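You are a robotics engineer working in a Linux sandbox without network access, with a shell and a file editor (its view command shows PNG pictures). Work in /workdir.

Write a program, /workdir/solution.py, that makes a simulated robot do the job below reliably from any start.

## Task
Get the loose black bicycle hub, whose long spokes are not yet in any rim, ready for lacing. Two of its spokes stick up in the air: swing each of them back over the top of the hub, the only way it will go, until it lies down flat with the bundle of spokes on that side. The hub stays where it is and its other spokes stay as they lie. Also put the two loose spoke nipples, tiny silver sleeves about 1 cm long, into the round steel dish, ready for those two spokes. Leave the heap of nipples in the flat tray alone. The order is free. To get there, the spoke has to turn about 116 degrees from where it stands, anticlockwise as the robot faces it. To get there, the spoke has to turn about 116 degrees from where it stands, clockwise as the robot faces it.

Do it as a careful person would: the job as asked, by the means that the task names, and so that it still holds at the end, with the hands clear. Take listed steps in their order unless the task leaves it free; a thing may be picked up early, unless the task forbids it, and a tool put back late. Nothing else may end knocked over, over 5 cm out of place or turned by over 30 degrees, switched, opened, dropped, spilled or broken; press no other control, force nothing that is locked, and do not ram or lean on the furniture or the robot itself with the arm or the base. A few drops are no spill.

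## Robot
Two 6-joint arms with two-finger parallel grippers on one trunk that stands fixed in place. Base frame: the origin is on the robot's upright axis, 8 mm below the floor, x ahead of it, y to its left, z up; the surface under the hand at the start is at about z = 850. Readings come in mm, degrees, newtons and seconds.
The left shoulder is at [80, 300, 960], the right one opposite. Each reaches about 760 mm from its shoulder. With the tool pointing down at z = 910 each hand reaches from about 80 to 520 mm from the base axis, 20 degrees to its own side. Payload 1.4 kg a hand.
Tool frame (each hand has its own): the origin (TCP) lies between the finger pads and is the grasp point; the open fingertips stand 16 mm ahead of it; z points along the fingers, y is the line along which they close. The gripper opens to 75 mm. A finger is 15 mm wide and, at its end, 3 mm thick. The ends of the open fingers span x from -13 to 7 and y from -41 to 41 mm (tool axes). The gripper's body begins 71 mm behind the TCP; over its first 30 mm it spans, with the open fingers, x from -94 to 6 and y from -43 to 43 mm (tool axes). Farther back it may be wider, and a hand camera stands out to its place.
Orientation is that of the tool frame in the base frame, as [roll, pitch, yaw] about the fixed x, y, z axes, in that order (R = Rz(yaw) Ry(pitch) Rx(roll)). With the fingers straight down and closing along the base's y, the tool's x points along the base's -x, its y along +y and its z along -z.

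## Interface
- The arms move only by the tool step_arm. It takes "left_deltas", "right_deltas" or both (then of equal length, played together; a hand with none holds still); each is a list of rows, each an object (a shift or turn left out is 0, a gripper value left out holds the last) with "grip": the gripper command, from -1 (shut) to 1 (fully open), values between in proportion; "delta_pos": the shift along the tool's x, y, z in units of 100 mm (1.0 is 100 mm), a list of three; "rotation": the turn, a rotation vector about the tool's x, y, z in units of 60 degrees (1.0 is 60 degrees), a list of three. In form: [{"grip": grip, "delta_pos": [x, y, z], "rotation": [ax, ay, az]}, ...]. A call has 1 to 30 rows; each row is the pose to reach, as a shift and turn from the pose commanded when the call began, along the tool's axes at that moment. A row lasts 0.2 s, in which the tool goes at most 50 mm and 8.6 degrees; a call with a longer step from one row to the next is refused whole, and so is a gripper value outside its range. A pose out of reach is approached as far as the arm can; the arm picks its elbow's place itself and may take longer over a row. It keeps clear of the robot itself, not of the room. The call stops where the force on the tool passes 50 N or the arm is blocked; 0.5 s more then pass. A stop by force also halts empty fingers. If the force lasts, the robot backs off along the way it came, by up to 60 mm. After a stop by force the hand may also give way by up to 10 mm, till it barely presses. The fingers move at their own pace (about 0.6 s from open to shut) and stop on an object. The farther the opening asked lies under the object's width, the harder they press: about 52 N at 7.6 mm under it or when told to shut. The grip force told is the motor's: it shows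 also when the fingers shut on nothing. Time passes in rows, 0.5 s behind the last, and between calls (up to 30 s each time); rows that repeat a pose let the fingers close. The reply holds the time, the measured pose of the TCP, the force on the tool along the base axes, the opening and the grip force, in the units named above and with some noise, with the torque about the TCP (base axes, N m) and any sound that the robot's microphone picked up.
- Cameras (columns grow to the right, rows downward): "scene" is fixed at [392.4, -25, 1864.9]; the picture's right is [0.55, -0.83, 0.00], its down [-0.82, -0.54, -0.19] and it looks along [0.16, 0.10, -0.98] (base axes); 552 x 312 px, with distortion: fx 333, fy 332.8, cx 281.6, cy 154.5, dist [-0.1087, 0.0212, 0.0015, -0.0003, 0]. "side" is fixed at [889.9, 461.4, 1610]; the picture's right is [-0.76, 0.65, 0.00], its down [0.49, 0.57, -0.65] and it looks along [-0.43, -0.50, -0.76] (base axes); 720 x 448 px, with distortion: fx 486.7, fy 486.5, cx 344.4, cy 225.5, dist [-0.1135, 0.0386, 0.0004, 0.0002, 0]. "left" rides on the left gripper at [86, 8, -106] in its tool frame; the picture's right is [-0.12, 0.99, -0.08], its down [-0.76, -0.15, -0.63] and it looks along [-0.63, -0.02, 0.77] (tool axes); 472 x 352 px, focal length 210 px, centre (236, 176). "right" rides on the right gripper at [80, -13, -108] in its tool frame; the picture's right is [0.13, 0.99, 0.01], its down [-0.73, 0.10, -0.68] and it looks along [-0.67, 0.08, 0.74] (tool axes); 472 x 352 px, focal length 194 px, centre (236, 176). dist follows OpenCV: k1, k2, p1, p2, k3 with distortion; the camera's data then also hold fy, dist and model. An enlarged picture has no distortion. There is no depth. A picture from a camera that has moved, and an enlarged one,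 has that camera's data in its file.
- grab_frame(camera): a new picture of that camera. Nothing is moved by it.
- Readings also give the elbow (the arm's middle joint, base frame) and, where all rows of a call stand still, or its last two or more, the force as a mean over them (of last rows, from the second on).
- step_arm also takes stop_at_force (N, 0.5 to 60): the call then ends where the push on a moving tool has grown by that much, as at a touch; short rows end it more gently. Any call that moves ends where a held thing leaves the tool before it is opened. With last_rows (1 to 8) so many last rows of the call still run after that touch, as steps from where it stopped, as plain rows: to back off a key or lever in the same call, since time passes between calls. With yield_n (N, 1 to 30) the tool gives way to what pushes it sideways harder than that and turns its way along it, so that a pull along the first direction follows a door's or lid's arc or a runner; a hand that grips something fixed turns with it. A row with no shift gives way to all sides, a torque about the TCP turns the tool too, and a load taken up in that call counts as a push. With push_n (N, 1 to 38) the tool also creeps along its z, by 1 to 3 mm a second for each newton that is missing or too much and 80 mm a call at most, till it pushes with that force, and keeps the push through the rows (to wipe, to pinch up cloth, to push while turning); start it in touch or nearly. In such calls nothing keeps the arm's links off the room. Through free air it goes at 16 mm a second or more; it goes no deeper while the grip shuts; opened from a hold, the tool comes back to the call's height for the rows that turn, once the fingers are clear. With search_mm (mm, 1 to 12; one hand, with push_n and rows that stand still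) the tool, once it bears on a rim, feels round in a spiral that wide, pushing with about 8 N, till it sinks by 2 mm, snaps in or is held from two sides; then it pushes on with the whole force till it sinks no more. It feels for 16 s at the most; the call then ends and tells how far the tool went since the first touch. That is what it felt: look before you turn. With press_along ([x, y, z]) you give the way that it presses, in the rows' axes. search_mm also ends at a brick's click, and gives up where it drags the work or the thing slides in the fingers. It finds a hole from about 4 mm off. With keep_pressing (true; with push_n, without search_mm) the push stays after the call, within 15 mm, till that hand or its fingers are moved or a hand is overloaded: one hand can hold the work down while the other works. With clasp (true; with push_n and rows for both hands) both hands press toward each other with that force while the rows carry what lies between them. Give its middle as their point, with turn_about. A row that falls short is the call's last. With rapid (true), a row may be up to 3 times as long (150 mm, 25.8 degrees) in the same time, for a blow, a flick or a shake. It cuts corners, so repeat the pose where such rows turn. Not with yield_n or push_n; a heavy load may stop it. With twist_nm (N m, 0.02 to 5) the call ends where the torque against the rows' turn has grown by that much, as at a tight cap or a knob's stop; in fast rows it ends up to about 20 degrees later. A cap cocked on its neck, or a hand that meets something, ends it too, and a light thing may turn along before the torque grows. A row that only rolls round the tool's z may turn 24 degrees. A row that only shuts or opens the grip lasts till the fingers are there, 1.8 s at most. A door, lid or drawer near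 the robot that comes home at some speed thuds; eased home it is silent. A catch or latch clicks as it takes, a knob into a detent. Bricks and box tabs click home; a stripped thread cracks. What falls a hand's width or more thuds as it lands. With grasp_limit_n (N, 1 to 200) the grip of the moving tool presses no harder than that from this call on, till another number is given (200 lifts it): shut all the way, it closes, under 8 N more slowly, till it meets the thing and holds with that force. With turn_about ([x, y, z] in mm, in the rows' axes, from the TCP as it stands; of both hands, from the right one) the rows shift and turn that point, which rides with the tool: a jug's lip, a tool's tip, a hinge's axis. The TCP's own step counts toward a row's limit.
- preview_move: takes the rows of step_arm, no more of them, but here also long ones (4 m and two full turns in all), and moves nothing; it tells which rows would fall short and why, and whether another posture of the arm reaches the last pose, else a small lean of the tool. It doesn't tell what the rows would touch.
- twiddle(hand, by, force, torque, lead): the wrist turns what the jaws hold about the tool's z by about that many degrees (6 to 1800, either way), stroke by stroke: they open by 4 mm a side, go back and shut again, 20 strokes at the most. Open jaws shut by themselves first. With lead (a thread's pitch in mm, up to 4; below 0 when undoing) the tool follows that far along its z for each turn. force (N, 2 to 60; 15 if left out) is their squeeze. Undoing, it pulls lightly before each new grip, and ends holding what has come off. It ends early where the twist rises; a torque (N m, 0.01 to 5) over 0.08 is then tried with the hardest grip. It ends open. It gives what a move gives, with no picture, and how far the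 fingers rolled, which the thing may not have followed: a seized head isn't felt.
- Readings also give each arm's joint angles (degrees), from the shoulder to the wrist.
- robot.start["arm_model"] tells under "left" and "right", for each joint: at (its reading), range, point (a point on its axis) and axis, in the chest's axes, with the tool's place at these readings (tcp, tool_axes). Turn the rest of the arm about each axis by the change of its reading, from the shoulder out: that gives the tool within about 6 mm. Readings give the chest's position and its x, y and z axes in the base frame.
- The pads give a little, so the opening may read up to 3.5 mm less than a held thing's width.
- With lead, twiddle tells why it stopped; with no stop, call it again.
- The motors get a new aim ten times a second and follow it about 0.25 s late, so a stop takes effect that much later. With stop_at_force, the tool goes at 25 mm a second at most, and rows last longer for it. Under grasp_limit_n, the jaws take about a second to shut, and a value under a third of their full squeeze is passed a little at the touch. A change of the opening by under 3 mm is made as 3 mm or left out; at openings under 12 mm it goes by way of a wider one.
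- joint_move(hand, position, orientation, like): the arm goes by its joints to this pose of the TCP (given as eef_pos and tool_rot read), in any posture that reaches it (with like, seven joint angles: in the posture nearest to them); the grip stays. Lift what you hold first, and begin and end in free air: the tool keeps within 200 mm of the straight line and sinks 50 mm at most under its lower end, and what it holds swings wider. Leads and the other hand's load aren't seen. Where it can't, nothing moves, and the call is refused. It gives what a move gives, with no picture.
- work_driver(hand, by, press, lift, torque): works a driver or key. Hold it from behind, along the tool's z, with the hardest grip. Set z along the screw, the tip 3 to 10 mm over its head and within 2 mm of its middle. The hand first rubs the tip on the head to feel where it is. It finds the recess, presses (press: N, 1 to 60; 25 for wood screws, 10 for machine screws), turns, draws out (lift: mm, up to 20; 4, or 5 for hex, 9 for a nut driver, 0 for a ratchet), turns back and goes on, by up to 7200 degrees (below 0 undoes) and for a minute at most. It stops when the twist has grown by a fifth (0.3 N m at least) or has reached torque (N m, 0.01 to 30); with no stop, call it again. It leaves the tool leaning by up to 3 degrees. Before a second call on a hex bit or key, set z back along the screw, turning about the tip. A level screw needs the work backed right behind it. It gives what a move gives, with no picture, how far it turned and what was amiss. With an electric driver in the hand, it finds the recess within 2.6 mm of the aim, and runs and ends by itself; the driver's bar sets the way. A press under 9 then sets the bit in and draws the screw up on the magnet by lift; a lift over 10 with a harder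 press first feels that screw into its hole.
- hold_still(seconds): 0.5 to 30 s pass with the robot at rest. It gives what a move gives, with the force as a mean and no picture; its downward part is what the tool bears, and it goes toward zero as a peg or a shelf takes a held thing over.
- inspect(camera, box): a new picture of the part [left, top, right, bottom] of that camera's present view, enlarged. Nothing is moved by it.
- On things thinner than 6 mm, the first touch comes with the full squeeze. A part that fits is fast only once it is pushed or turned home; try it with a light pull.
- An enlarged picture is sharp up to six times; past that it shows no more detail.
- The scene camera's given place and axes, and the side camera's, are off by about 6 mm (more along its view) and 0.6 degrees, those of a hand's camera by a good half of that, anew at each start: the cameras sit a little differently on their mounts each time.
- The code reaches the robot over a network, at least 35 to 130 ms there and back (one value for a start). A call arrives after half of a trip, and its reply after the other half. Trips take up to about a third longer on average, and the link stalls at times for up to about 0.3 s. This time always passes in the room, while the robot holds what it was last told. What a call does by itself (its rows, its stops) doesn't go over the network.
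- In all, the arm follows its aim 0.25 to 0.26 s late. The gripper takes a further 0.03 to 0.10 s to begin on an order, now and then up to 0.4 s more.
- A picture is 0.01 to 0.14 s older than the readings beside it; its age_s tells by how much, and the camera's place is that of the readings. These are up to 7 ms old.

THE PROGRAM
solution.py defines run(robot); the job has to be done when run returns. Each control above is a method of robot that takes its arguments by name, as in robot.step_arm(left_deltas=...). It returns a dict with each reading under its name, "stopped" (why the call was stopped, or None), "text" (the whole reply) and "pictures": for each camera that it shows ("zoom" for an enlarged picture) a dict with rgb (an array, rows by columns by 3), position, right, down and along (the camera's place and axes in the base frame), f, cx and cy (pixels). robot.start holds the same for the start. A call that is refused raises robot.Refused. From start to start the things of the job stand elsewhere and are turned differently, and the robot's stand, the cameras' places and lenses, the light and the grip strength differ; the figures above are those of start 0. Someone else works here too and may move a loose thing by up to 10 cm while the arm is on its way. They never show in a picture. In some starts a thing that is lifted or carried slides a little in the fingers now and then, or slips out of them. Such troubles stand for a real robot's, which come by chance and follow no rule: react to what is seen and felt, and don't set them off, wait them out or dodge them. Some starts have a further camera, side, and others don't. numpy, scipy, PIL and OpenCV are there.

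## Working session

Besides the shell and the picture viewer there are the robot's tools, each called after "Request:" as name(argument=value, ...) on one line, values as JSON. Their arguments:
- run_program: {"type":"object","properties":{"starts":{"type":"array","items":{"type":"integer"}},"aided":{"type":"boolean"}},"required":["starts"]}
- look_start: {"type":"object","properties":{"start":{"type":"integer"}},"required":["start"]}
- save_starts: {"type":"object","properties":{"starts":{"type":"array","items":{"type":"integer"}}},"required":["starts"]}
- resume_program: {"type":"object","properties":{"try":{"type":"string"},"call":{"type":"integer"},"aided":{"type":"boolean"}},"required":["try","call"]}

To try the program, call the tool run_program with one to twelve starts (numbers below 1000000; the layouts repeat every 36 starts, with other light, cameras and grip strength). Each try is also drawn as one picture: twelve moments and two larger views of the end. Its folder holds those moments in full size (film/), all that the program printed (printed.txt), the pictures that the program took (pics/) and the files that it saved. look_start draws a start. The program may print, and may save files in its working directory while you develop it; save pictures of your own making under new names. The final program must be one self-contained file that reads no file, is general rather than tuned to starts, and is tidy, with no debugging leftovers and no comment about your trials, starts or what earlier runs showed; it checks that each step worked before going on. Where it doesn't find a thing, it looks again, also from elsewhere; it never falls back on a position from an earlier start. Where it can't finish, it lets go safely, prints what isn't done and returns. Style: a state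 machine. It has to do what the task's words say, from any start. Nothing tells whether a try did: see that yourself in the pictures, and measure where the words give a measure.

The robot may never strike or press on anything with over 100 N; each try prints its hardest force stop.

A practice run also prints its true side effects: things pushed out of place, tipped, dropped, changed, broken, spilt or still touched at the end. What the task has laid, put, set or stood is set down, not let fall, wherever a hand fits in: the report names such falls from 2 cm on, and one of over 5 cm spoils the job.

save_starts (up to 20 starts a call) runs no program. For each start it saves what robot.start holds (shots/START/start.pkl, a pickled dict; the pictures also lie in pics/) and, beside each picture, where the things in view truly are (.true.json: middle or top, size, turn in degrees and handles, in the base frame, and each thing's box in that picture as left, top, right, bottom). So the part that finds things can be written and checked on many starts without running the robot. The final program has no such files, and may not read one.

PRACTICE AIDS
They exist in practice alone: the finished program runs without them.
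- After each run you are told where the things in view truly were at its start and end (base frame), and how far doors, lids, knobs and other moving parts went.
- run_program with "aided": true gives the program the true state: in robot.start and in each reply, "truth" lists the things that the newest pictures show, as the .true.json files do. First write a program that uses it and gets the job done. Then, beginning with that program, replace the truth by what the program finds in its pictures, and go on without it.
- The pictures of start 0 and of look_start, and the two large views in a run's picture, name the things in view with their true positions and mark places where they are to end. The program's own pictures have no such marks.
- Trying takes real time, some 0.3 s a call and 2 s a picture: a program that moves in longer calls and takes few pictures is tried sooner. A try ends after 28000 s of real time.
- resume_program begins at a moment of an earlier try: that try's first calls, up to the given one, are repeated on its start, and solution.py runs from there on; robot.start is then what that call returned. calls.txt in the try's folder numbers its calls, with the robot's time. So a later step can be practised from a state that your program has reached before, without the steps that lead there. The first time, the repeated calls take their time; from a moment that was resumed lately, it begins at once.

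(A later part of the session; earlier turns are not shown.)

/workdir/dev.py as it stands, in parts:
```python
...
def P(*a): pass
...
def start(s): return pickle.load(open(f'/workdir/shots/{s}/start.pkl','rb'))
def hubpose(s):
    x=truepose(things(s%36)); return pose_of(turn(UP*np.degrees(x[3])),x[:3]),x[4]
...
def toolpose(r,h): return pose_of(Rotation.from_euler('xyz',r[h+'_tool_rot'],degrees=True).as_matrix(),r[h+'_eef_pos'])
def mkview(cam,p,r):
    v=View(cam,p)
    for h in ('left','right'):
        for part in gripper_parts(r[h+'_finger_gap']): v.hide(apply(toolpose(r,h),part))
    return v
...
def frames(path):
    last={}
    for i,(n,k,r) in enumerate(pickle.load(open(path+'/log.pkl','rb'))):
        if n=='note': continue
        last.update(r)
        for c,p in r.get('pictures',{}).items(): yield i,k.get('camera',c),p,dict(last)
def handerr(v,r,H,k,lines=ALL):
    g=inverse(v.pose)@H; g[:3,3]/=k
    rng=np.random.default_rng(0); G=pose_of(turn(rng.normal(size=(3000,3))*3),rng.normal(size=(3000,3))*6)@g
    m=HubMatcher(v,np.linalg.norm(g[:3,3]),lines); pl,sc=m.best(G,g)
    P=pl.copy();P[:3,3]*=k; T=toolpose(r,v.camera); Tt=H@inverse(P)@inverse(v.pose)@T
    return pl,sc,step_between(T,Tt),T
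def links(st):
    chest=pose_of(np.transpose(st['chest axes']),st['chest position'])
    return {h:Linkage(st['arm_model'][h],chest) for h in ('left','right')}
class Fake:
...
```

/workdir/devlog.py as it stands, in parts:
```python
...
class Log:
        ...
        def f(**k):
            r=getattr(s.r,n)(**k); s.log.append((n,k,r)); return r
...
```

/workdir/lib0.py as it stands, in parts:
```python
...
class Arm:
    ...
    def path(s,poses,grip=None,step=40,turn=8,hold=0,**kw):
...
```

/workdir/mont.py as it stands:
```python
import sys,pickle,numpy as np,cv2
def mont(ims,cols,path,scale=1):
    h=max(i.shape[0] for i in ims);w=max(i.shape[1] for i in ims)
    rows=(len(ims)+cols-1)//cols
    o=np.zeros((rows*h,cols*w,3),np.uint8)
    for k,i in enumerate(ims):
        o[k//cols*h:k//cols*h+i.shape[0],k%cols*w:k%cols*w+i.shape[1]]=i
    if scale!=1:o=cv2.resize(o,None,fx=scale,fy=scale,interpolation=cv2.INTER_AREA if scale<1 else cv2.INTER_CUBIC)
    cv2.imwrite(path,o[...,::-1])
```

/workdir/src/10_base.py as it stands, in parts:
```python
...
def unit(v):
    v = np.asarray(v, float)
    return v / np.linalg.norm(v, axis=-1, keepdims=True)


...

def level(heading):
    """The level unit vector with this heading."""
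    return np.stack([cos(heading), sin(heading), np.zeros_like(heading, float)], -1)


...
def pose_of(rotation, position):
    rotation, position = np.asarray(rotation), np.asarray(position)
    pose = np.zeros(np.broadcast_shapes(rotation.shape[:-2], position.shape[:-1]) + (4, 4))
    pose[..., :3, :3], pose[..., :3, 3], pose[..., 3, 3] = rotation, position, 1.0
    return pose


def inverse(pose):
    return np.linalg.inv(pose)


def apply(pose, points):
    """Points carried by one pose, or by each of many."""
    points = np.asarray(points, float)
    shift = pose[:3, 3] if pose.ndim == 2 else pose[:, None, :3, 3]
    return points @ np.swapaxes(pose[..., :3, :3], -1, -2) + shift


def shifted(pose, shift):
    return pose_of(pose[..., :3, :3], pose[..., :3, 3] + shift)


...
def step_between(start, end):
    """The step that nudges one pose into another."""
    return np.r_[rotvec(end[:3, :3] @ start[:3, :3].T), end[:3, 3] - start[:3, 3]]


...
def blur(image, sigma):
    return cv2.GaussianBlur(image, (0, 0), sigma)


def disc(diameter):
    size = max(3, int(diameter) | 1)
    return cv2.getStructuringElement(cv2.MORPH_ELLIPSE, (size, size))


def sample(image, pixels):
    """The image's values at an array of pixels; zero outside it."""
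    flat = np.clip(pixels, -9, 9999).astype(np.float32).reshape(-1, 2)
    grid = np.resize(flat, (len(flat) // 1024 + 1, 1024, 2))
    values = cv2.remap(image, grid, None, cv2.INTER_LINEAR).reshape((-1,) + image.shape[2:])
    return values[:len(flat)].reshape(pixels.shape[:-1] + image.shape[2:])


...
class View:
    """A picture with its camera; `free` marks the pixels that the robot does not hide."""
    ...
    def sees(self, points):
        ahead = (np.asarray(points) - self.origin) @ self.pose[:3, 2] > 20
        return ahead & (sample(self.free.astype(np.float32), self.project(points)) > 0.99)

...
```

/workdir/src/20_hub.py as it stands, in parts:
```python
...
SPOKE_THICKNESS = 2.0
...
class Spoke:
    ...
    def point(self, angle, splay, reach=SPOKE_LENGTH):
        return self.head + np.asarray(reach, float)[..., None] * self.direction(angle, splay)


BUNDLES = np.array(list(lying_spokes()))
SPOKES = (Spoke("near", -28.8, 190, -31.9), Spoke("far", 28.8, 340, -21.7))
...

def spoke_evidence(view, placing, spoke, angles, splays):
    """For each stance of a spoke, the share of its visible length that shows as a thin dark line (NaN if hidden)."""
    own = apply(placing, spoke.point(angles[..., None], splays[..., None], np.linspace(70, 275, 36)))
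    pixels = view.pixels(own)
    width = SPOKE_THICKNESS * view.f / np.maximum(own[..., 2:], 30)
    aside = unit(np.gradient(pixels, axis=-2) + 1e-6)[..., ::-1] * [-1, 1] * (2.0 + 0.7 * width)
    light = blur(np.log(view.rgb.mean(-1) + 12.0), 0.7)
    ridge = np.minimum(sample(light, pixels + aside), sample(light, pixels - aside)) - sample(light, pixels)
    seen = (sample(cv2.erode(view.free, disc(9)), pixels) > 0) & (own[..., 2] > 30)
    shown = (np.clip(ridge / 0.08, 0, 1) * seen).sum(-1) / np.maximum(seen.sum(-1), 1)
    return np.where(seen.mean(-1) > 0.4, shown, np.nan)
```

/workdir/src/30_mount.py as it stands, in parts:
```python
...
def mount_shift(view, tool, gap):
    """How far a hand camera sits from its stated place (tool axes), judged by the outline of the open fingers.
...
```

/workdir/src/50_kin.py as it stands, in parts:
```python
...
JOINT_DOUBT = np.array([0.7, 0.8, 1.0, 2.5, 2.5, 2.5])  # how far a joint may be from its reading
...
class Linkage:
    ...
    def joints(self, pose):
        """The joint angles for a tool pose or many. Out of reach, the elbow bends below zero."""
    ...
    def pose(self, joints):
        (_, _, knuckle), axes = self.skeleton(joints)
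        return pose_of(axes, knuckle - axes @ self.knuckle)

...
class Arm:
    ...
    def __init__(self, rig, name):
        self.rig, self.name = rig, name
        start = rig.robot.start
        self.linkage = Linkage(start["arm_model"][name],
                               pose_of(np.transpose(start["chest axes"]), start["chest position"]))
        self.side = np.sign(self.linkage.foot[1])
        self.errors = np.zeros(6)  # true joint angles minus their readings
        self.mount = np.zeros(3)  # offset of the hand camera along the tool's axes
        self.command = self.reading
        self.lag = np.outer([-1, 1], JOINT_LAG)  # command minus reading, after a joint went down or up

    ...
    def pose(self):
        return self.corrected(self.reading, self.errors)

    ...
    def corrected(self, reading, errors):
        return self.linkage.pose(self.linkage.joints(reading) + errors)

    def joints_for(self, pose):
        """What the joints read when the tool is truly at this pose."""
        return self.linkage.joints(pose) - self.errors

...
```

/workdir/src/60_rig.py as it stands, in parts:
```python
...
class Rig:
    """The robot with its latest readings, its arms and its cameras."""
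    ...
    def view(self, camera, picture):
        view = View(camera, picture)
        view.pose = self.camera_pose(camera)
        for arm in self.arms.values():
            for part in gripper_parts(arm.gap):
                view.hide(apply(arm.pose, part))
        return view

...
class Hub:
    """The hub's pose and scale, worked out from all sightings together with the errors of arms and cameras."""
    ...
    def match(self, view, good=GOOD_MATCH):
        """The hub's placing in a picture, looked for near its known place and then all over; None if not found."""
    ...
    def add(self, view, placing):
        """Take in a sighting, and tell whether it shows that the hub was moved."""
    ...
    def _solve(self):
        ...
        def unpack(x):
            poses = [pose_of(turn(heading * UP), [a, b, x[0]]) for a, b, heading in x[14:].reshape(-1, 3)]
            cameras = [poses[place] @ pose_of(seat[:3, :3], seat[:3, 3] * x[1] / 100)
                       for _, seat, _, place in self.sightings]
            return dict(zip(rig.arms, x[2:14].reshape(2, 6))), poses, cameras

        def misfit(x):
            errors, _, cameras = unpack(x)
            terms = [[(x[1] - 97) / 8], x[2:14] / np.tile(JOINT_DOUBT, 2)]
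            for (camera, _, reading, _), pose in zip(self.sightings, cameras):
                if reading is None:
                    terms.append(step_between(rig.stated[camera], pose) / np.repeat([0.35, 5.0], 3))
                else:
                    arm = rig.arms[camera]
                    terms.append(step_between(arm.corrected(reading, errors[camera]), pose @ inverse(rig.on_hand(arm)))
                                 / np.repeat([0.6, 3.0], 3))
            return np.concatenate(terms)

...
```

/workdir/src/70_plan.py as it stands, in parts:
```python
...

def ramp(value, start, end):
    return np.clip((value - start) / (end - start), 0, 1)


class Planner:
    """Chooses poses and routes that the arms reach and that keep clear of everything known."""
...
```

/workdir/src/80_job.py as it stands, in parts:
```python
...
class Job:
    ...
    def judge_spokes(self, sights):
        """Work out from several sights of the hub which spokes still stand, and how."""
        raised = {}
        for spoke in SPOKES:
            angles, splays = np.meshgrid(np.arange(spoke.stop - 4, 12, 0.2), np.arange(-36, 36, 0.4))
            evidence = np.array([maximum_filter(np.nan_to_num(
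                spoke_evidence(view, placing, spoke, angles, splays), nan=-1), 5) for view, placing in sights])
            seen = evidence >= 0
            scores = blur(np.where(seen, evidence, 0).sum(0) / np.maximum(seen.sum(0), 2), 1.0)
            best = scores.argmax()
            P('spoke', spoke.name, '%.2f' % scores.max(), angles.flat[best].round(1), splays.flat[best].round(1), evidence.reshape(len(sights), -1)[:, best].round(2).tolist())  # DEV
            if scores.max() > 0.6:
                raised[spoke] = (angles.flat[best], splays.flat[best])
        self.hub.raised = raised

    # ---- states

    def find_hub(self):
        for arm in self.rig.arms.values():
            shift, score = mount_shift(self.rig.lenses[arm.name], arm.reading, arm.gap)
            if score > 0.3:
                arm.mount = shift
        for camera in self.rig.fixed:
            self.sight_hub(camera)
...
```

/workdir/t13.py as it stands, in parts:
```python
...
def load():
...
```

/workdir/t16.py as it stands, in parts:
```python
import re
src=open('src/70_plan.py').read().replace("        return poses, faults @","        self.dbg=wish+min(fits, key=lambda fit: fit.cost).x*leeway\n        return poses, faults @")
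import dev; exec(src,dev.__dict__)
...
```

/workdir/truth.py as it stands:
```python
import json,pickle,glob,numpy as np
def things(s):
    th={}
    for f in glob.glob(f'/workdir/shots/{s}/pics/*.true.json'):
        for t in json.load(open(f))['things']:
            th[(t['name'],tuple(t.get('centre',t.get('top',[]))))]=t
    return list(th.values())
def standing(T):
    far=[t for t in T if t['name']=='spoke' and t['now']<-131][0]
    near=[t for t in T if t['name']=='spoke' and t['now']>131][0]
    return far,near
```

```bash
cd /workdir; cat > t18.py <<'E'
from dev import *
import os
C=pickle.load(open('sight.pkl','rb')) if os.path.exists('sight.pkl') else {}
for run in sorted(glob.glob('runs/00[5-9]_*')+glob.glob('runs/01*')):
    if run in C or not os.path.exists(run+'/log.pkl'): continue
    s=int(run.split('start')[1]); H,k=hubpose(s); mounts={}; C[run]={}
    for i,c,p,r in frames(run):
        if c not in('left','right') or p['f']>260: continue
        v=mkview(c,p,r); T=toolpose(r,c)
        if i==0: mounts[c]=mount_shift(View(c,p),T,r[c+'_finger_gap'])[0]; continue
        v.pose=shifted(v.pose,T[:3,:3]@mounts[c])
        if not v.sees(H[:3,3]) or np.linalg.norm(v.origin-H[:3,3])<270: continue
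        pl,sc,e,T=handerr(v,r,H,k,BUNDLES)
        if sc>.6: C[run].setdefault(c,[]).append((T,inverse(T)@v.pose,pl))
pickle.dump(C,open('sight.pkl','wb'))
for run in C:
    s=int(run.split('start')[1]); H,k=hubpose(s); st=start(s)
    for c,D in C[run].items():
        if len(D)<3: continue
        L=links(st)[c]; T,M,PL=map(np.array,zip(*D)); q=L.joints(T)
        Tt=H@inverse(pose_of(PL[:,:3,:3],PL[:,:3,3]*k))@inverse(M)
        def fit(f,sd):
            def res(x): return np.r_[(np.array([step_between(a,b) for a,b in zip(f(x),Tt)])/np.repeat([.4,2.5],3)).ravel(),x/sd]
            o=least_squares(res,np.zeros(len(sd)),loss='soft_l1'); return o.x,o.cost/len(D)
        x1,c1=fit(lambda x:L.pose(q+x),np.ones(6)*3)
        x2,c2=fit(lambda x:shifted(L.pose(q+x[:6]),x[6:]),np.r_[1,1,1,3,3,3,20,20,20])
        x3,c3=fit(lambda x:pose_of(L.pose(q+x)[:,:3,:3],L.pose(q+x*[1,1,1,0,0,0])[:,:3,3]),np.ones(6)*3)
        T0=toolpose(st,c); e0=L.pose(L.joints(T0)+x2[:6])[:3,3]-T0[:3,3]
        print(run[5:],c[0],len(D),'%.1f %.1f %.1f'%(c1,c2,c3),x1,x2,'start err',e0,'meanTCP',(Tt-T)[:,:3,3].mean(0))
E
python t18.py
```

```text
005_start0 l 21 2.7 2.4 3.4 [ 0.6 -1.3  2.  -0.3 -1.8 -3. ] [ 0.3  0.5  0.7 -0.8 -1.7 -3.2 -5.8  5.6  5.8] start err [-1.2 -5.6 -5.8] meanTCP [-6.   1.9 -2.4]
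005_start0 r 15 4.3 2.7 3.8 [ 0.1 -2.6  3.6 -2.9  1.1 -0.9] [  0.1   0.   -0.1  -2.    1.1  -0.9 -11.3  -7.8  -0.2] start err [ 8.9  3.2 -1.2] meanTCP [-10.1  -1.9   5.7]
005_start1 l 21 5.1 2.1 5.2 [-1.5 -2.   2.2 -2.1  0.9 -0.7] [  0.5   0.9   0.   -3.4  -0.1   0.5 -18.8  -4.6   8.7] start err [14.  -5.2 -6.7] meanTCP [-9.7 -7.9  7.9]
005_start1 r 19 3.2 1.7 3.3 [ 0.1 -3.3  4.4 -3.7  2.  -3.2] [ -0.7  -0.   -0.2  -2.7   2.4  -3.9 -16.9  -5.    0.3] start err [7.4 7.6 0.6] meanTCP [-9.   0.2  4.9]
007_start17 l 11 2.3 2.2 2.9 [ 0.2  0.1 -0.8  1.1 -1.2 -1.8] [ 0.2  0.5 -0.2  0.1 -1.2 -1.8 -2.4 -0.5  4.1] start err [ 1.7 -3.3 -1.5] meanTCP [-1.4 -3.5  3.6]
007_start3 r 4 4.6 2.6 3.2 [ 0.6 -5.   6.8 -5.  -0.3  2.5] [  0.6   0.3  -0.1  -3.5  -0.2   2.4 -17.8  -9.7   6.1] start err [14.8  4.4 -3.7] meanTCP [-9.6  1.1 11.7]
007_start31 r 4 8.2 8.1 9.1 [-2.2  0.6 -1.   3.3  4.  -1.8] [ -0.9   0.5   0.3   2.1   3.4  -1.    4.4 -10.6   4.3] start err [-10.9   3.9  -1.4] meanTCP [ -4.  -14.9   0.4]
007_start31 l 7 1.5 1.5 1.7 [ 0.  -0.  -0.2  1.2  0.2 -2.1] [ 0.2  0.3 -0.1  0.9  0.1 -2.  -2.5 -0.5  2.2] start err [-3.2 -0.2 -0.4] meanTCP [-4.2  0.7 -1. ]
```

```bash
cd /workdir && python - <<'E'
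s=open('src/50_kin.py').read()
s=s.replace("self.errors = np.zeros(6)  # true joint angles minus their readings","self.errors = np.zeros(9)  # offsets of the six joints, and a shift of the whole arm")
s=s.replace("return self.linkage.pose(self.linkage.joints(reading) + errors)","return shifted(self.linkage.pose(self.linkage.joints(reading) + errors[:6]), errors[6:])")
s=s.replace("return self.linkage.joints(pose) - self.errors","return self.linkage.joints(shifted(pose, -self.errors[6:])) - self.errors[:6]")
s=s.replace("        self.command = self.reading\n","        self.command = self.home = self.reading\n")
open('src/50_kin.py','w').write(s)
s=open('src/60_rig.py').read()
s=s.replace("x[14:]","x[20:]").replace("x[2:14].reshape(2, 6)","x[2:20].reshape(2, 9)")
s=s.replace("""            terms = [[(x[1] - 97) / 8], x[2:14] / np.tile(JOINT_DOUBT, 2)]
""","""            terms = [[(x[1] - 97) / 8]]
            for name, arm in rig.arms.items():
                terms += [errors[name][:6] / JOINT_DOUBT, (arm.corrected(arm.home, errors[name]) - arm.home)[:3, 3] / 3]
""")
open('src/60_rig.py','w').write(s)
E
cat > t19.py <<'E'
from dev import *
# replay the sightings of runs and keep calibrated views
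for run in sorted(glob.glob(sys.argv[1])):
    s=int(run.split('start')[1]); H,k=hubpose(s); L=pickle.load(open(run+'/log.pkl','rb'))
    rig=Rig(Fake(L[0][2])); hub=Hub(rig); hub.raised={}; out=[]
    for a in rig.arms.values(): a.mount=mount_shift(rig.lenses[a.name],a.reading,a.gap)[0]
    for i,c,p,r in frames(run):
        if i==0: continue
        rig.readings=r; v=rig.view(c,p)
        if c in rig.fixed and any(c==x[0] for x in hub.sightings): continue
        if c not in rig.fixed and (p['f']>260 or not v.sees(H[:3,3]) or np.linalg.norm(v.origin-H[:3,3])<320 or v.pose[2,2]<-.6): continue
        pl=hub.match(v)
        if pl is not None: hub.add(v,pl); out.append((i,v,pl))
        if pl is not None and len(out) in(2,5,8): print(run,i,c,hub.pose[:3,3]-H[:3,3],'%.3f'%(hub.scale-k),[a.errors for a in rig.arms.values() if a.name==c])
    pickle.dump([(i,v.__dict__,pl) for i,v,pl in out],open(run+'/sights.pkl','wb'))
E
python t19.py 'runs/007*'; python - <<'E'
from dev import *
S=pickle.load(open('runs/007_start17/sights.pkl','rb'))
mont([cv2.resize(np.uint8(v['rgb']),(520,388)) for i,v,pl in S[2:11]],3,'v/a.png')
E
```

```text
runs/007_start17 3 side [ 52.3 -19.5  45.6] -0.049 []
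runs/007_start17 15 left [ 1.9  2.9 -5.8] 0.003 [array([ 0.3,  0.7,  0. ,  0.2, -0.6, -1.9,  1.7, -0.1,  3.9])]
runs/007_start17 40 left [ 1.9  3.1 -4.8] 0.002 [array([ 0.3,  0.6, -0. ,  0.2, -0.8, -1.8,  1.9, -0.1,  2.9])]
runs/007_start3 3 side [-1.7 -8.2 19.6] -0.031 []
runs/007_start3 16 right [ 0.3 -4.1  6.7] -0.019 [array([ -0.3,  -0. ,  -0. ,  -3.3,   0.1,   2.2, -13.6,  -1.8,   3.3])]
runs/007_start31 3 side [0.7 0.5 2.5] -0.007 []
runs/007_start31 16 right [1.3 2.6 1.4] -0.007 [array([-0.5,  0.2,  0.2,  2.2,  2.6, -0.2, 10.2, -5.9,  0.5])]
runs/007_start31 42 left [2.4 2.2 0.9] -0.008 [array([ 0.1, -0. ,  0. ,  1. ,  0.4, -2.2,  4. ,  0.3, -1.3])]
```

View /workdir/v/a.png

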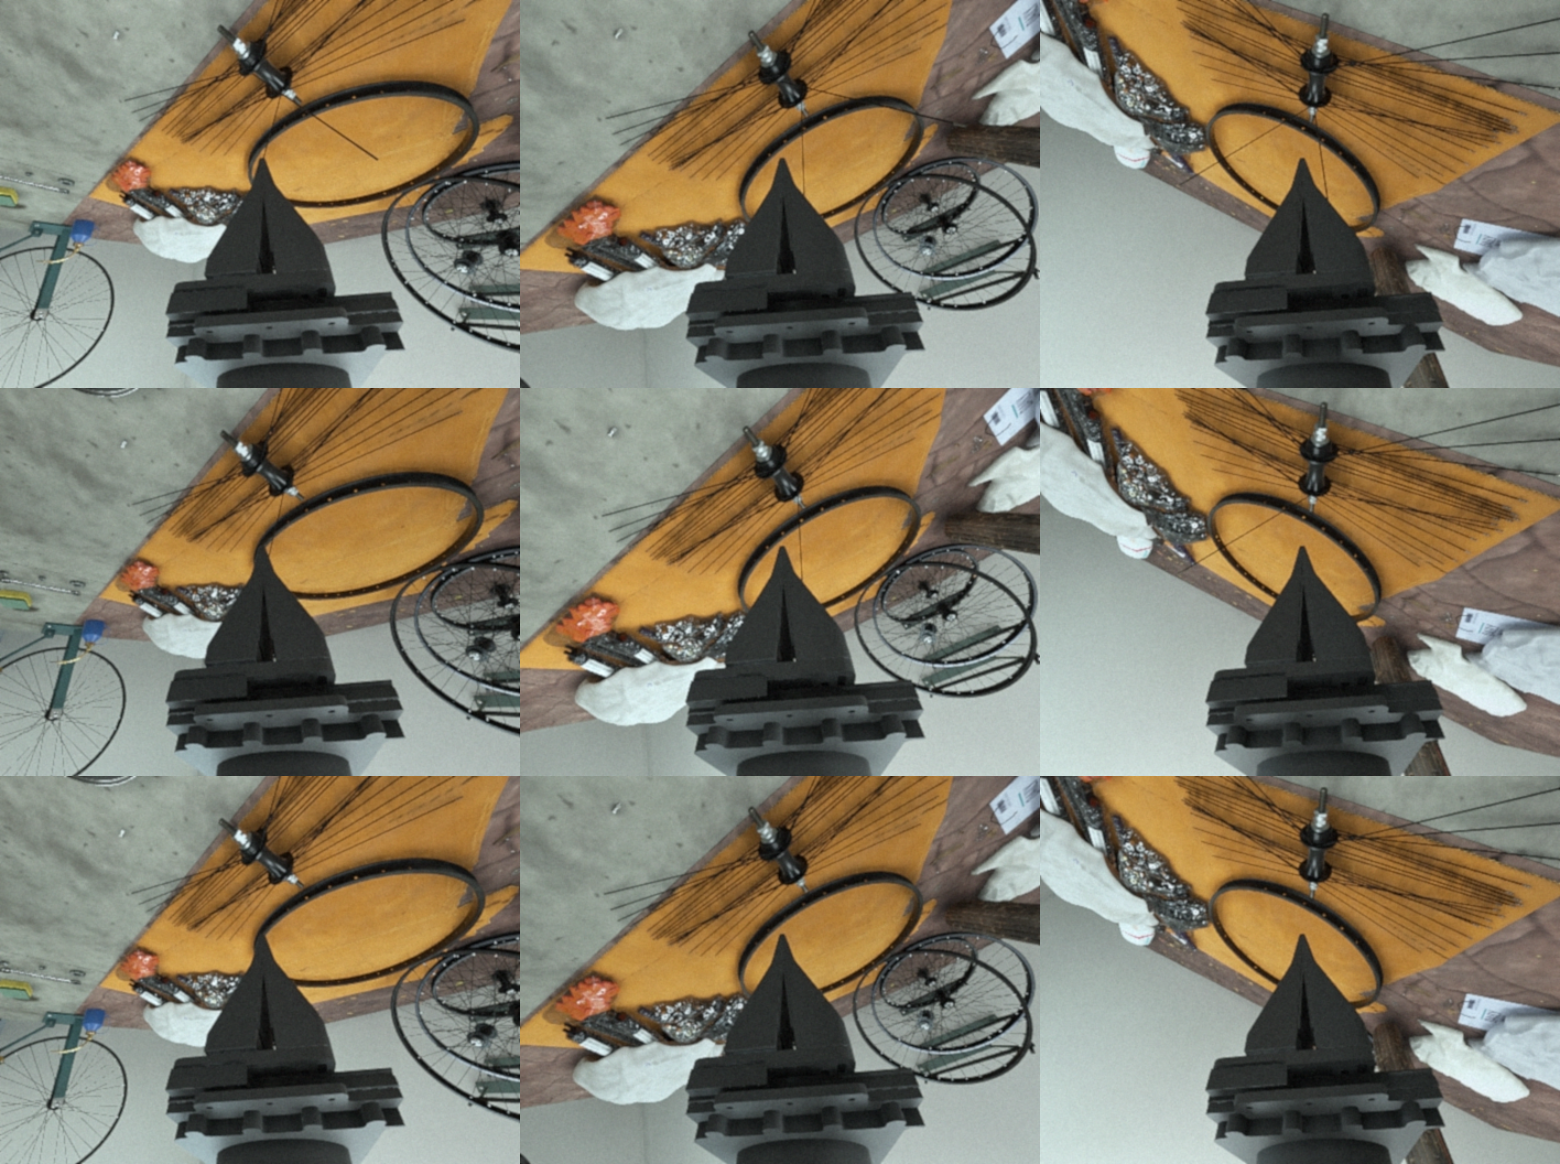

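```bash
cd /workdir && python - <<'E'
s=open('src/20_hub.py').read()
a=s.index("def spoke_evidence(")
s=s[:a]+'''def spoke_evidence(view, placing, spoke, angles, splays):
    """For each stance of a spoke, how much the picture speaks for a thin dark line there (1) or against it (-2)."""
    own = apply(placing, spoke.point(angles[..., None], splays[..., None], np.linspace(50, 272, 60)))
    pixels = view.pixels(own)
    run = np.gradient(pixels, axis=-2) + 1e-6
    aside = unit(run)[..., ::-1] * [-1, 1] * (2.0 + 0.7 * SPOKE_THICKNESS * view.f / np.maximum(own[..., 2:], 30))
    light = blur(np.log(view.rgb[..., :2].mean(-1) + 12.0), 0.7)
    middle, sides = sample(light, pixels), np.minimum(sample(light, pixels + aside), sample(light, pixels - aside))
    shown = ramp(sides - middle, 0.02, 0.07)
    telling = sample(cv2.erode(view.free, disc(9)), pixels) * (own[..., 2] > 30) * (sides > np.median(light) - 0.45)
    lengths = np.minimum(np.linalg.norm(run, axis=-1), 4) * telling
    return (lengths * (3 * shown - 2)).sum(-1) / (lengths.sum(-1) + 20)


def raised_stance(sights, spoke):
    """The angle and splay at which a spoke stands in these (view, placing) pairs, or None if it is down.

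    Unheld, it can only lean on its stop or balance upright.
    """
    splays = spoke.splay + np.arange(-36, 36.1, 0.3)
    best, stance = 0.2, None
    for low, high in ((spoke.stop, spoke.stop), (-6, 6)):
        angles = np.arange(low - 0.9, high + 1, 0.3)
        scores = np.mean([maximum_filter(spoke_evidence(*sight, spoke, *np.meshgrid(angles, splays)), 7)
                          for sight in sights], axis=0)[:, 3:-3] - 0.15 * ramp(abs(splays - spoke.splay), 0, 8)[:, None]
        row, column = np.unravel_index(scores.argmax(), scores.shape)
        P('spoke', spoke.name, '%.2f %.1f %.1f' % (scores.max(), angles[3 + column], splays[row]))  # DEV
        if scores.max() > best:
            best, stance = scores.max(), (angles[3 + column], splays[row])
    return stance
'''
open('src/20_hub.py','w').write(s)
s=open('src/70_plan.py').read()
r='''def ramp(value, start, end):
    return np.clip((value - start) / (end - start), 0, 1)


'''
s=s.replace(r,''); open('src/70_plan.py','w').write(s)
s=open('src/10_base.py').read().replace("def level(heading):",r+"def level(heading):"); open('src/10_base.py','w').write(s)
s=open('src/80_job.py').read()
a=s.index("        raised = {}\n"); b=s.index("    # ---- states")
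s=s[:a]+'''        stances = {spoke: raised_stance(sights, spoke) for spoke in SPOKES}
        self.hub.raised = {spoke: stance for spoke, stance in stances.items() if stance}

'''+s[b:]
open('src/80_job.py','w').write(s)
E
cat > t20.py <<'E'
import dev; dev.P=lambda *a:print(*a[1:],end=' | ')
from dev import *
def V(d): v=View.__new__(View); v.__dict__=d; return v
for run in sorted(glob.glob('runs/007*')):
    S=[(V(v),pl) for i,v,pl in pickle.load(open(run+'/sights.pkl','rb')) if v['camera'] in('left','right')]
    for j in range(0,len(S),3):
        print(run[5:],j,end=' '); t0=time.time()
        for sp in SPOKES: raised_stance(S[j:j+3],sp)
        print('%.1f'%(time.time()-t0))
E
python t20.py; python - <<'E'
from dev import *
ims=[]
for run in ('runs/007_start31','runs/007_start17','runs/007_start3'):
    F=[(i,c,p) for i,c,p,r in frames(run) if i]
    ims+=[cv2.resize(np.uint8(p['rgb']),(480,320)) for i,c,p in F if i in(4,5)]
    z=[j for j,(i,c,p) in enumerate(F) if c in('left','right') and p['f']>300]
    ims+=[cv2.resize(np.uint8(F[j+d][2]['rgb']),(480,320)) for j in z[:1] for d in(-1,0)]
mont(ims,4,'v/a.png')
E
```

```text
007_start17 0 near 0.46 -31.9 3.2 | near -0.45 -6.0 -31.6 | far 0.29 -21.7 -1.7 | far 0.01 3.6 -33.8 | 0.8
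007_start17 3 near 0.03 -31.9 -31.6 | near -0.66 -6.0 -33.7 | far 0.19 -21.7 -2.3 | far -0.12 -3.3 -38.0 | 0.7
007_start17 6 near 0.02 -31.9 -31.0 | near -0.69 -6.0 -33.7 | far -0.31 -21.7 -37.7 | far -0.19 5.1 -38.0 | 0.7
007_start3 0 near 0.52 -31.9 2.3 | near -0.18 -5.7 -30.7 | far 0.76 -21.7 -2.0 | far 0.02 5.7 -29.3 | 0.7
007_start3 3 near -0.14 -31.9 2.0 | near -0.25 -5.1 -34.0 | far 0.03 -21.7 -17.6 | far -0.24 5.7 -31.7 | 0.2
007_start31 0 near 0.73 -31.9 2.0 | near 0.19 -6.0 -24.1 | far 0.80 -21.7 -2.9 | far -0.19 1.2 -32.3 | 0.8
007_start31 3 near -0.61 -31.9 -33.7 | near -0.63 6.0 -31.0 | far 0.19 -21.7 -2.0 | far -0.14 -2.1 -37.4 | 0.7
007_start31 6 near -0.95 -31.9 2.0 | near -0.62 4.5 -28.0 | far -0.47 -21.7 -5.3 | far -0.15 -4.2 -35.0 | 0.7
007_start31 9 near -0.79 -31.9 2.6 | near -0.83 0.3 -27.7 | far -0.38 -21.7 -35.0 | far -1.09 3.3 -2.0 | 0.5
```

View /workdir/v/a.png

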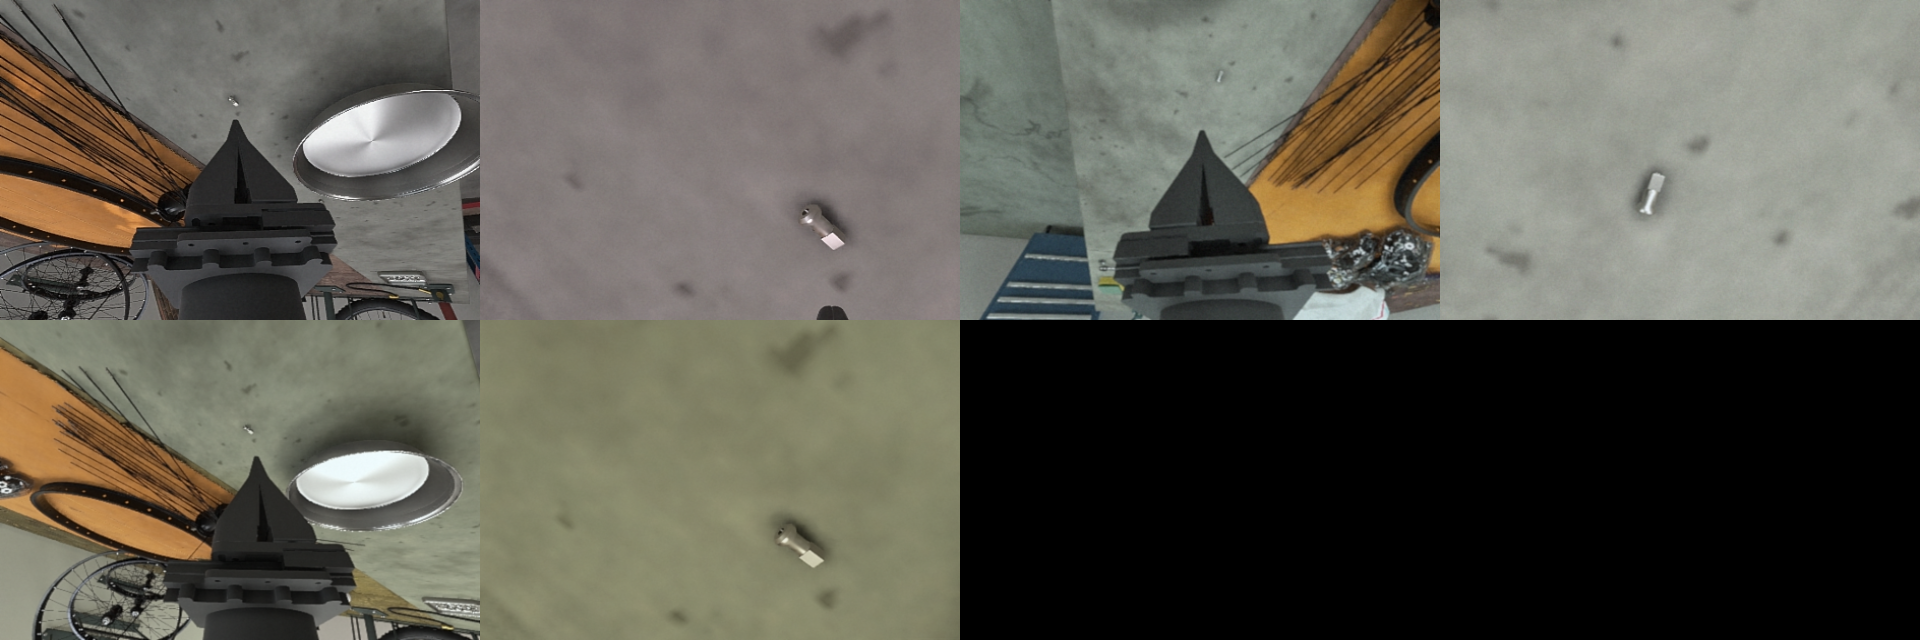

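```bash
cd /workdir && ls && wc -l src/*.py && cat src/10_base.py
```

```text
a1.py
a2.py
ba_0left.pkl
ba_0right.pkl
ba_1left.pkl
ba_1right.pkl
cal.pkl
dev.py
devlog.py
e1.py
e2.py
e3.py
e4.py
geom.pkl
hub0.py
lib0.py
mont.py
pics
pl005.pkl
runs
shots
sight.pkl
solution.py
src
start0
t1.py
t10.py
t11.py
t12.py
t13.py
t14.py
t15.py
t16.py
t17.py
t18.py
t19.py
t2.py
t20.py
t3.py
t4.py
t5.py
t6.py
t7.py
t8.py
t9.py
truth.py
v
  197 src/10_base.py
  222 src/20_hub.py
   25 src/30_mount.py
   39 src/35_dish.py
  188 src/50_kin.py
  148 src/60_rig.py
  150 src/70_plan.py
   94 src/80_job.py
 1063 total
"""Lay the two standing spokes of a loose hub flat and put two loose nipples into the steel dish.

Lengths are in mm and angles in degrees. Poses are 4 x 4 matrices.
"""
import itertools
from contextlib import contextmanager

import cv2
import numpy as np
from scipy.ndimage import maximum_filter
from scipy.optimize import least_squares
from scipy.spatial.transform import Rotation


# ---------------------------------------------------------------- geometry

UP = np.array([0.0, 0.0, 1.0])


def unit(v):
    v = np.asarray(v, float)
    return v / np.linalg.norm(v, axis=-1, keepdims=True)


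def sin(angle):
    return np.sin(np.radians(angle))


def cos(angle):
    return np.cos(np.radians(angle))


def atan2(y, x):
    return np.degrees(np.arctan2(y, x))


def wrap(angle):
    return (angle + 180.0) % 360.0 - 180.0


def ramp(value, start, end):
    return np.clip((value - start) / (end - start), 0, 1)


def level(heading):
    """The level unit vector with this heading."""
    return np.stack([cos(heading), sin(heading), np.zeros_like(heading, float)], -1)


def turn(rotvec):
    return Rotation.from_rotvec(rotvec, degrees=True).as_matrix()


def rotvec(rotation):
    return Rotation.from_matrix(rotation).as_rotvec(degrees=True)


def pose_of(rotation, position):
    rotation, position = np.asarray(rotation), np.asarray(position)
    pose = np.zeros(np.broadcast_shapes(rotation.shape[:-2], position.shape[:-1]) + (4, 4))
    pose[..., :3, :3], pose[..., :3, 3], pose[..., 3, 3] = rotation, position, 1.0
    return pose


def inverse(pose):
    return np.linalg.inv(pose)


def apply(pose, points):
    """Points carried by one pose, or by each of many."""
    points = np.asarray(points, float)
    shift = pose[:3, 3] if pose.ndim == 2 else pose[:, None, :3, 3]
    return points @ np.swapaxes(pose[..., :3, :3], -1, -2) + shift


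def shifted(pose, shift):
    return pose_of(pose[..., :3, :3], pose[..., :3, 3] + shift)


def nudged(pose, step):
    """The pose turned about its own origin by step[:3] and shifted by step[3:]."""
    step = np.asarray(step, float)
    return pose_of(turn(step[..., :3]) @ pose[..., :3, :3], pose[..., :3, 3] + step[..., 3:])


def step_between(start, end):
    """The step that nudges one pose into another."""
    return np.r_[rotvec(end[:3, :3] @ start[:3, :3].T), end[:3, 3] - start[:3, 3]]


def box_corners(xs, ys, zs):
    return np.array(list(itertools.product(xs, ys, zs)), float)


def circle(centre, radius, count=24):
    return centre + radius * level(np.arange(count) * 360.0 / count)


# ---------------------------------------------------------------- pictures

TIP = 16.0  # how far the fingertips stand ahead of the TCP
FINGER_SECTIONS = (  # z, least x, greatest x and thickness of a finger, in the tool frame
    (16, -5, 5, 3.3), (0, -17, 5, 6.3), (-10, -24, 5, 8.5), (-20, -31, 5, 12.6), (-40, -60, 6, 23),
    (-52, -94, 7, 32), (-66, -94, 7, 32))


def gripper_parts(gap):
    """The gripper as convex pieces, each given by its corners in the tool frame."""
    parts = [box_corners((-94, 7), (-44, 44), (-68, -85)), box_corners((-94, -12), (-32, 32), (-85, -150))]
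    for side in (-1, 1):
        rings = [box_corners((x0, x1), (side * gap / 2, side * (gap / 2 + thick)), (z,))
                 for z, x0, x1, thick in FINGER_SECTIONS]
        parts += [np.vstack(pair) for pair in zip(rings, rings[1:])]
    return parts


def blur(image, sigma):
    return cv2.GaussianBlur(image, (0, 0), sigma)


def disc(diameter):
    size = max(3, int(diameter) | 1)
    return cv2.getStructuringElement(cv2.MORPH_ELLIPSE, (size, size))


def sample(image, pixels):
    """The image's values at an array of pixels; zero outside it."""
    flat = np.clip(pixels, -9, 9999).astype(np.float32).reshape(-1, 2)
    grid = np.resize(flat, (len(flat) // 1024 + 1, 1024, 2))
    values = cv2.remap(image, grid, None, cv2.INTER_LINEAR).reshape((-1,) + image.shape[2:])
    return values[:len(flat)].reshape(pixels.shape[:-1] + image.shape[2:])


def peaks(image, spacing, count):
    """The pixels of the highest local maxima."""
    rows, cols = np.nonzero((image == maximum_filter(image, int(spacing) | 1)) & (image > 0))
    order = np.argsort(-image[rows, cols])[:count]
    return np.stack([cols[order], rows[order]], -1).astype(float)


class View:
    """A picture with its camera; `free` marks the pixels that the robot does not hide."""

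    def __init__(self, camera, picture):
        self.camera = camera
        self.rgb = np.asarray(picture["rgb"], np.float32)
        self.size = np.array(self.rgb.shape[1::-1])
        axes = np.array([picture["right"], picture["down"], picture["along"]], float).T
        self.pose = pose_of(Rotation.from_matrix(axes).as_matrix(), picture["position"])
        self.f = float(picture["f"])
        self.centre = np.array([picture["cx"], picture["cy"]], float) - 0.5
        self.radial = picture["dist"][:2] if picture.get("dist") is not None else None
        self.free = np.ones(self.rgb.shape[:2], np.uint8)

    @property
    def origin(self):
        return self.pose[:3, 3]

    def _bulge(self, plane):
        if self.radial is None:
            return 1.0
        r2 = np.minimum((plane ** 2).sum(-1, keepdims=True), 1.5)
        return 1.0 + r2 * (self.radial[0] + r2 * self.radial[1])

    def pixels(self, points):
        """Where points given in the camera's own frame show."""
        plane = points[..., :2] / np.maximum(points[..., 2:], 1.0)
        return self.centre + self.f * plane * self._bulge(plane)

    def project(self, points):
        return self.pixels(apply(inverse(self.pose), points))

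    def rays(self, pixels):
        plane = seen = (np.asarray(pixels, float) - self.centre) / self.f
        for _ in range(4):
            plane = seen / self._bulge(plane)
        return unit(np.concatenate([plane, np.ones_like(plane[..., :1])], -1)) @ self.pose[:3, :3].T

    def on_level(self, pixels, height):
        """Where these pixels lie on the level plane at this height."""
        rays = self.rays(pixels)
        return self.origin + rays * (height - self.origin[2]) / np.minimum(rays[..., 2:], -1e-3)

    def px_per_mm(self, point):
        return self.f / max((point - self.origin) @ self.pose[:3, 2], 1.0)

    def sees(self, points):
        ahead = (np.asarray(points) - self.origin) @ self.pose[:3, 2] > 20
        return ahead & (sample(self.free.astype(np.float32), self.project(points)) > 0.99)

    def hide(self, corners):
        """Mark what lies behind a convex body with these corners as hidden."""
        own = apply(inverse(self.pose), corners)
        if own[:, 2].max() > 10:
            own[:, 2] = np.maximum(own[:, 2], 10)
            cv2.fillConvexPoly(self.free, cv2.convexHull(np.int32(self.pixels(own).round())), 0)
```

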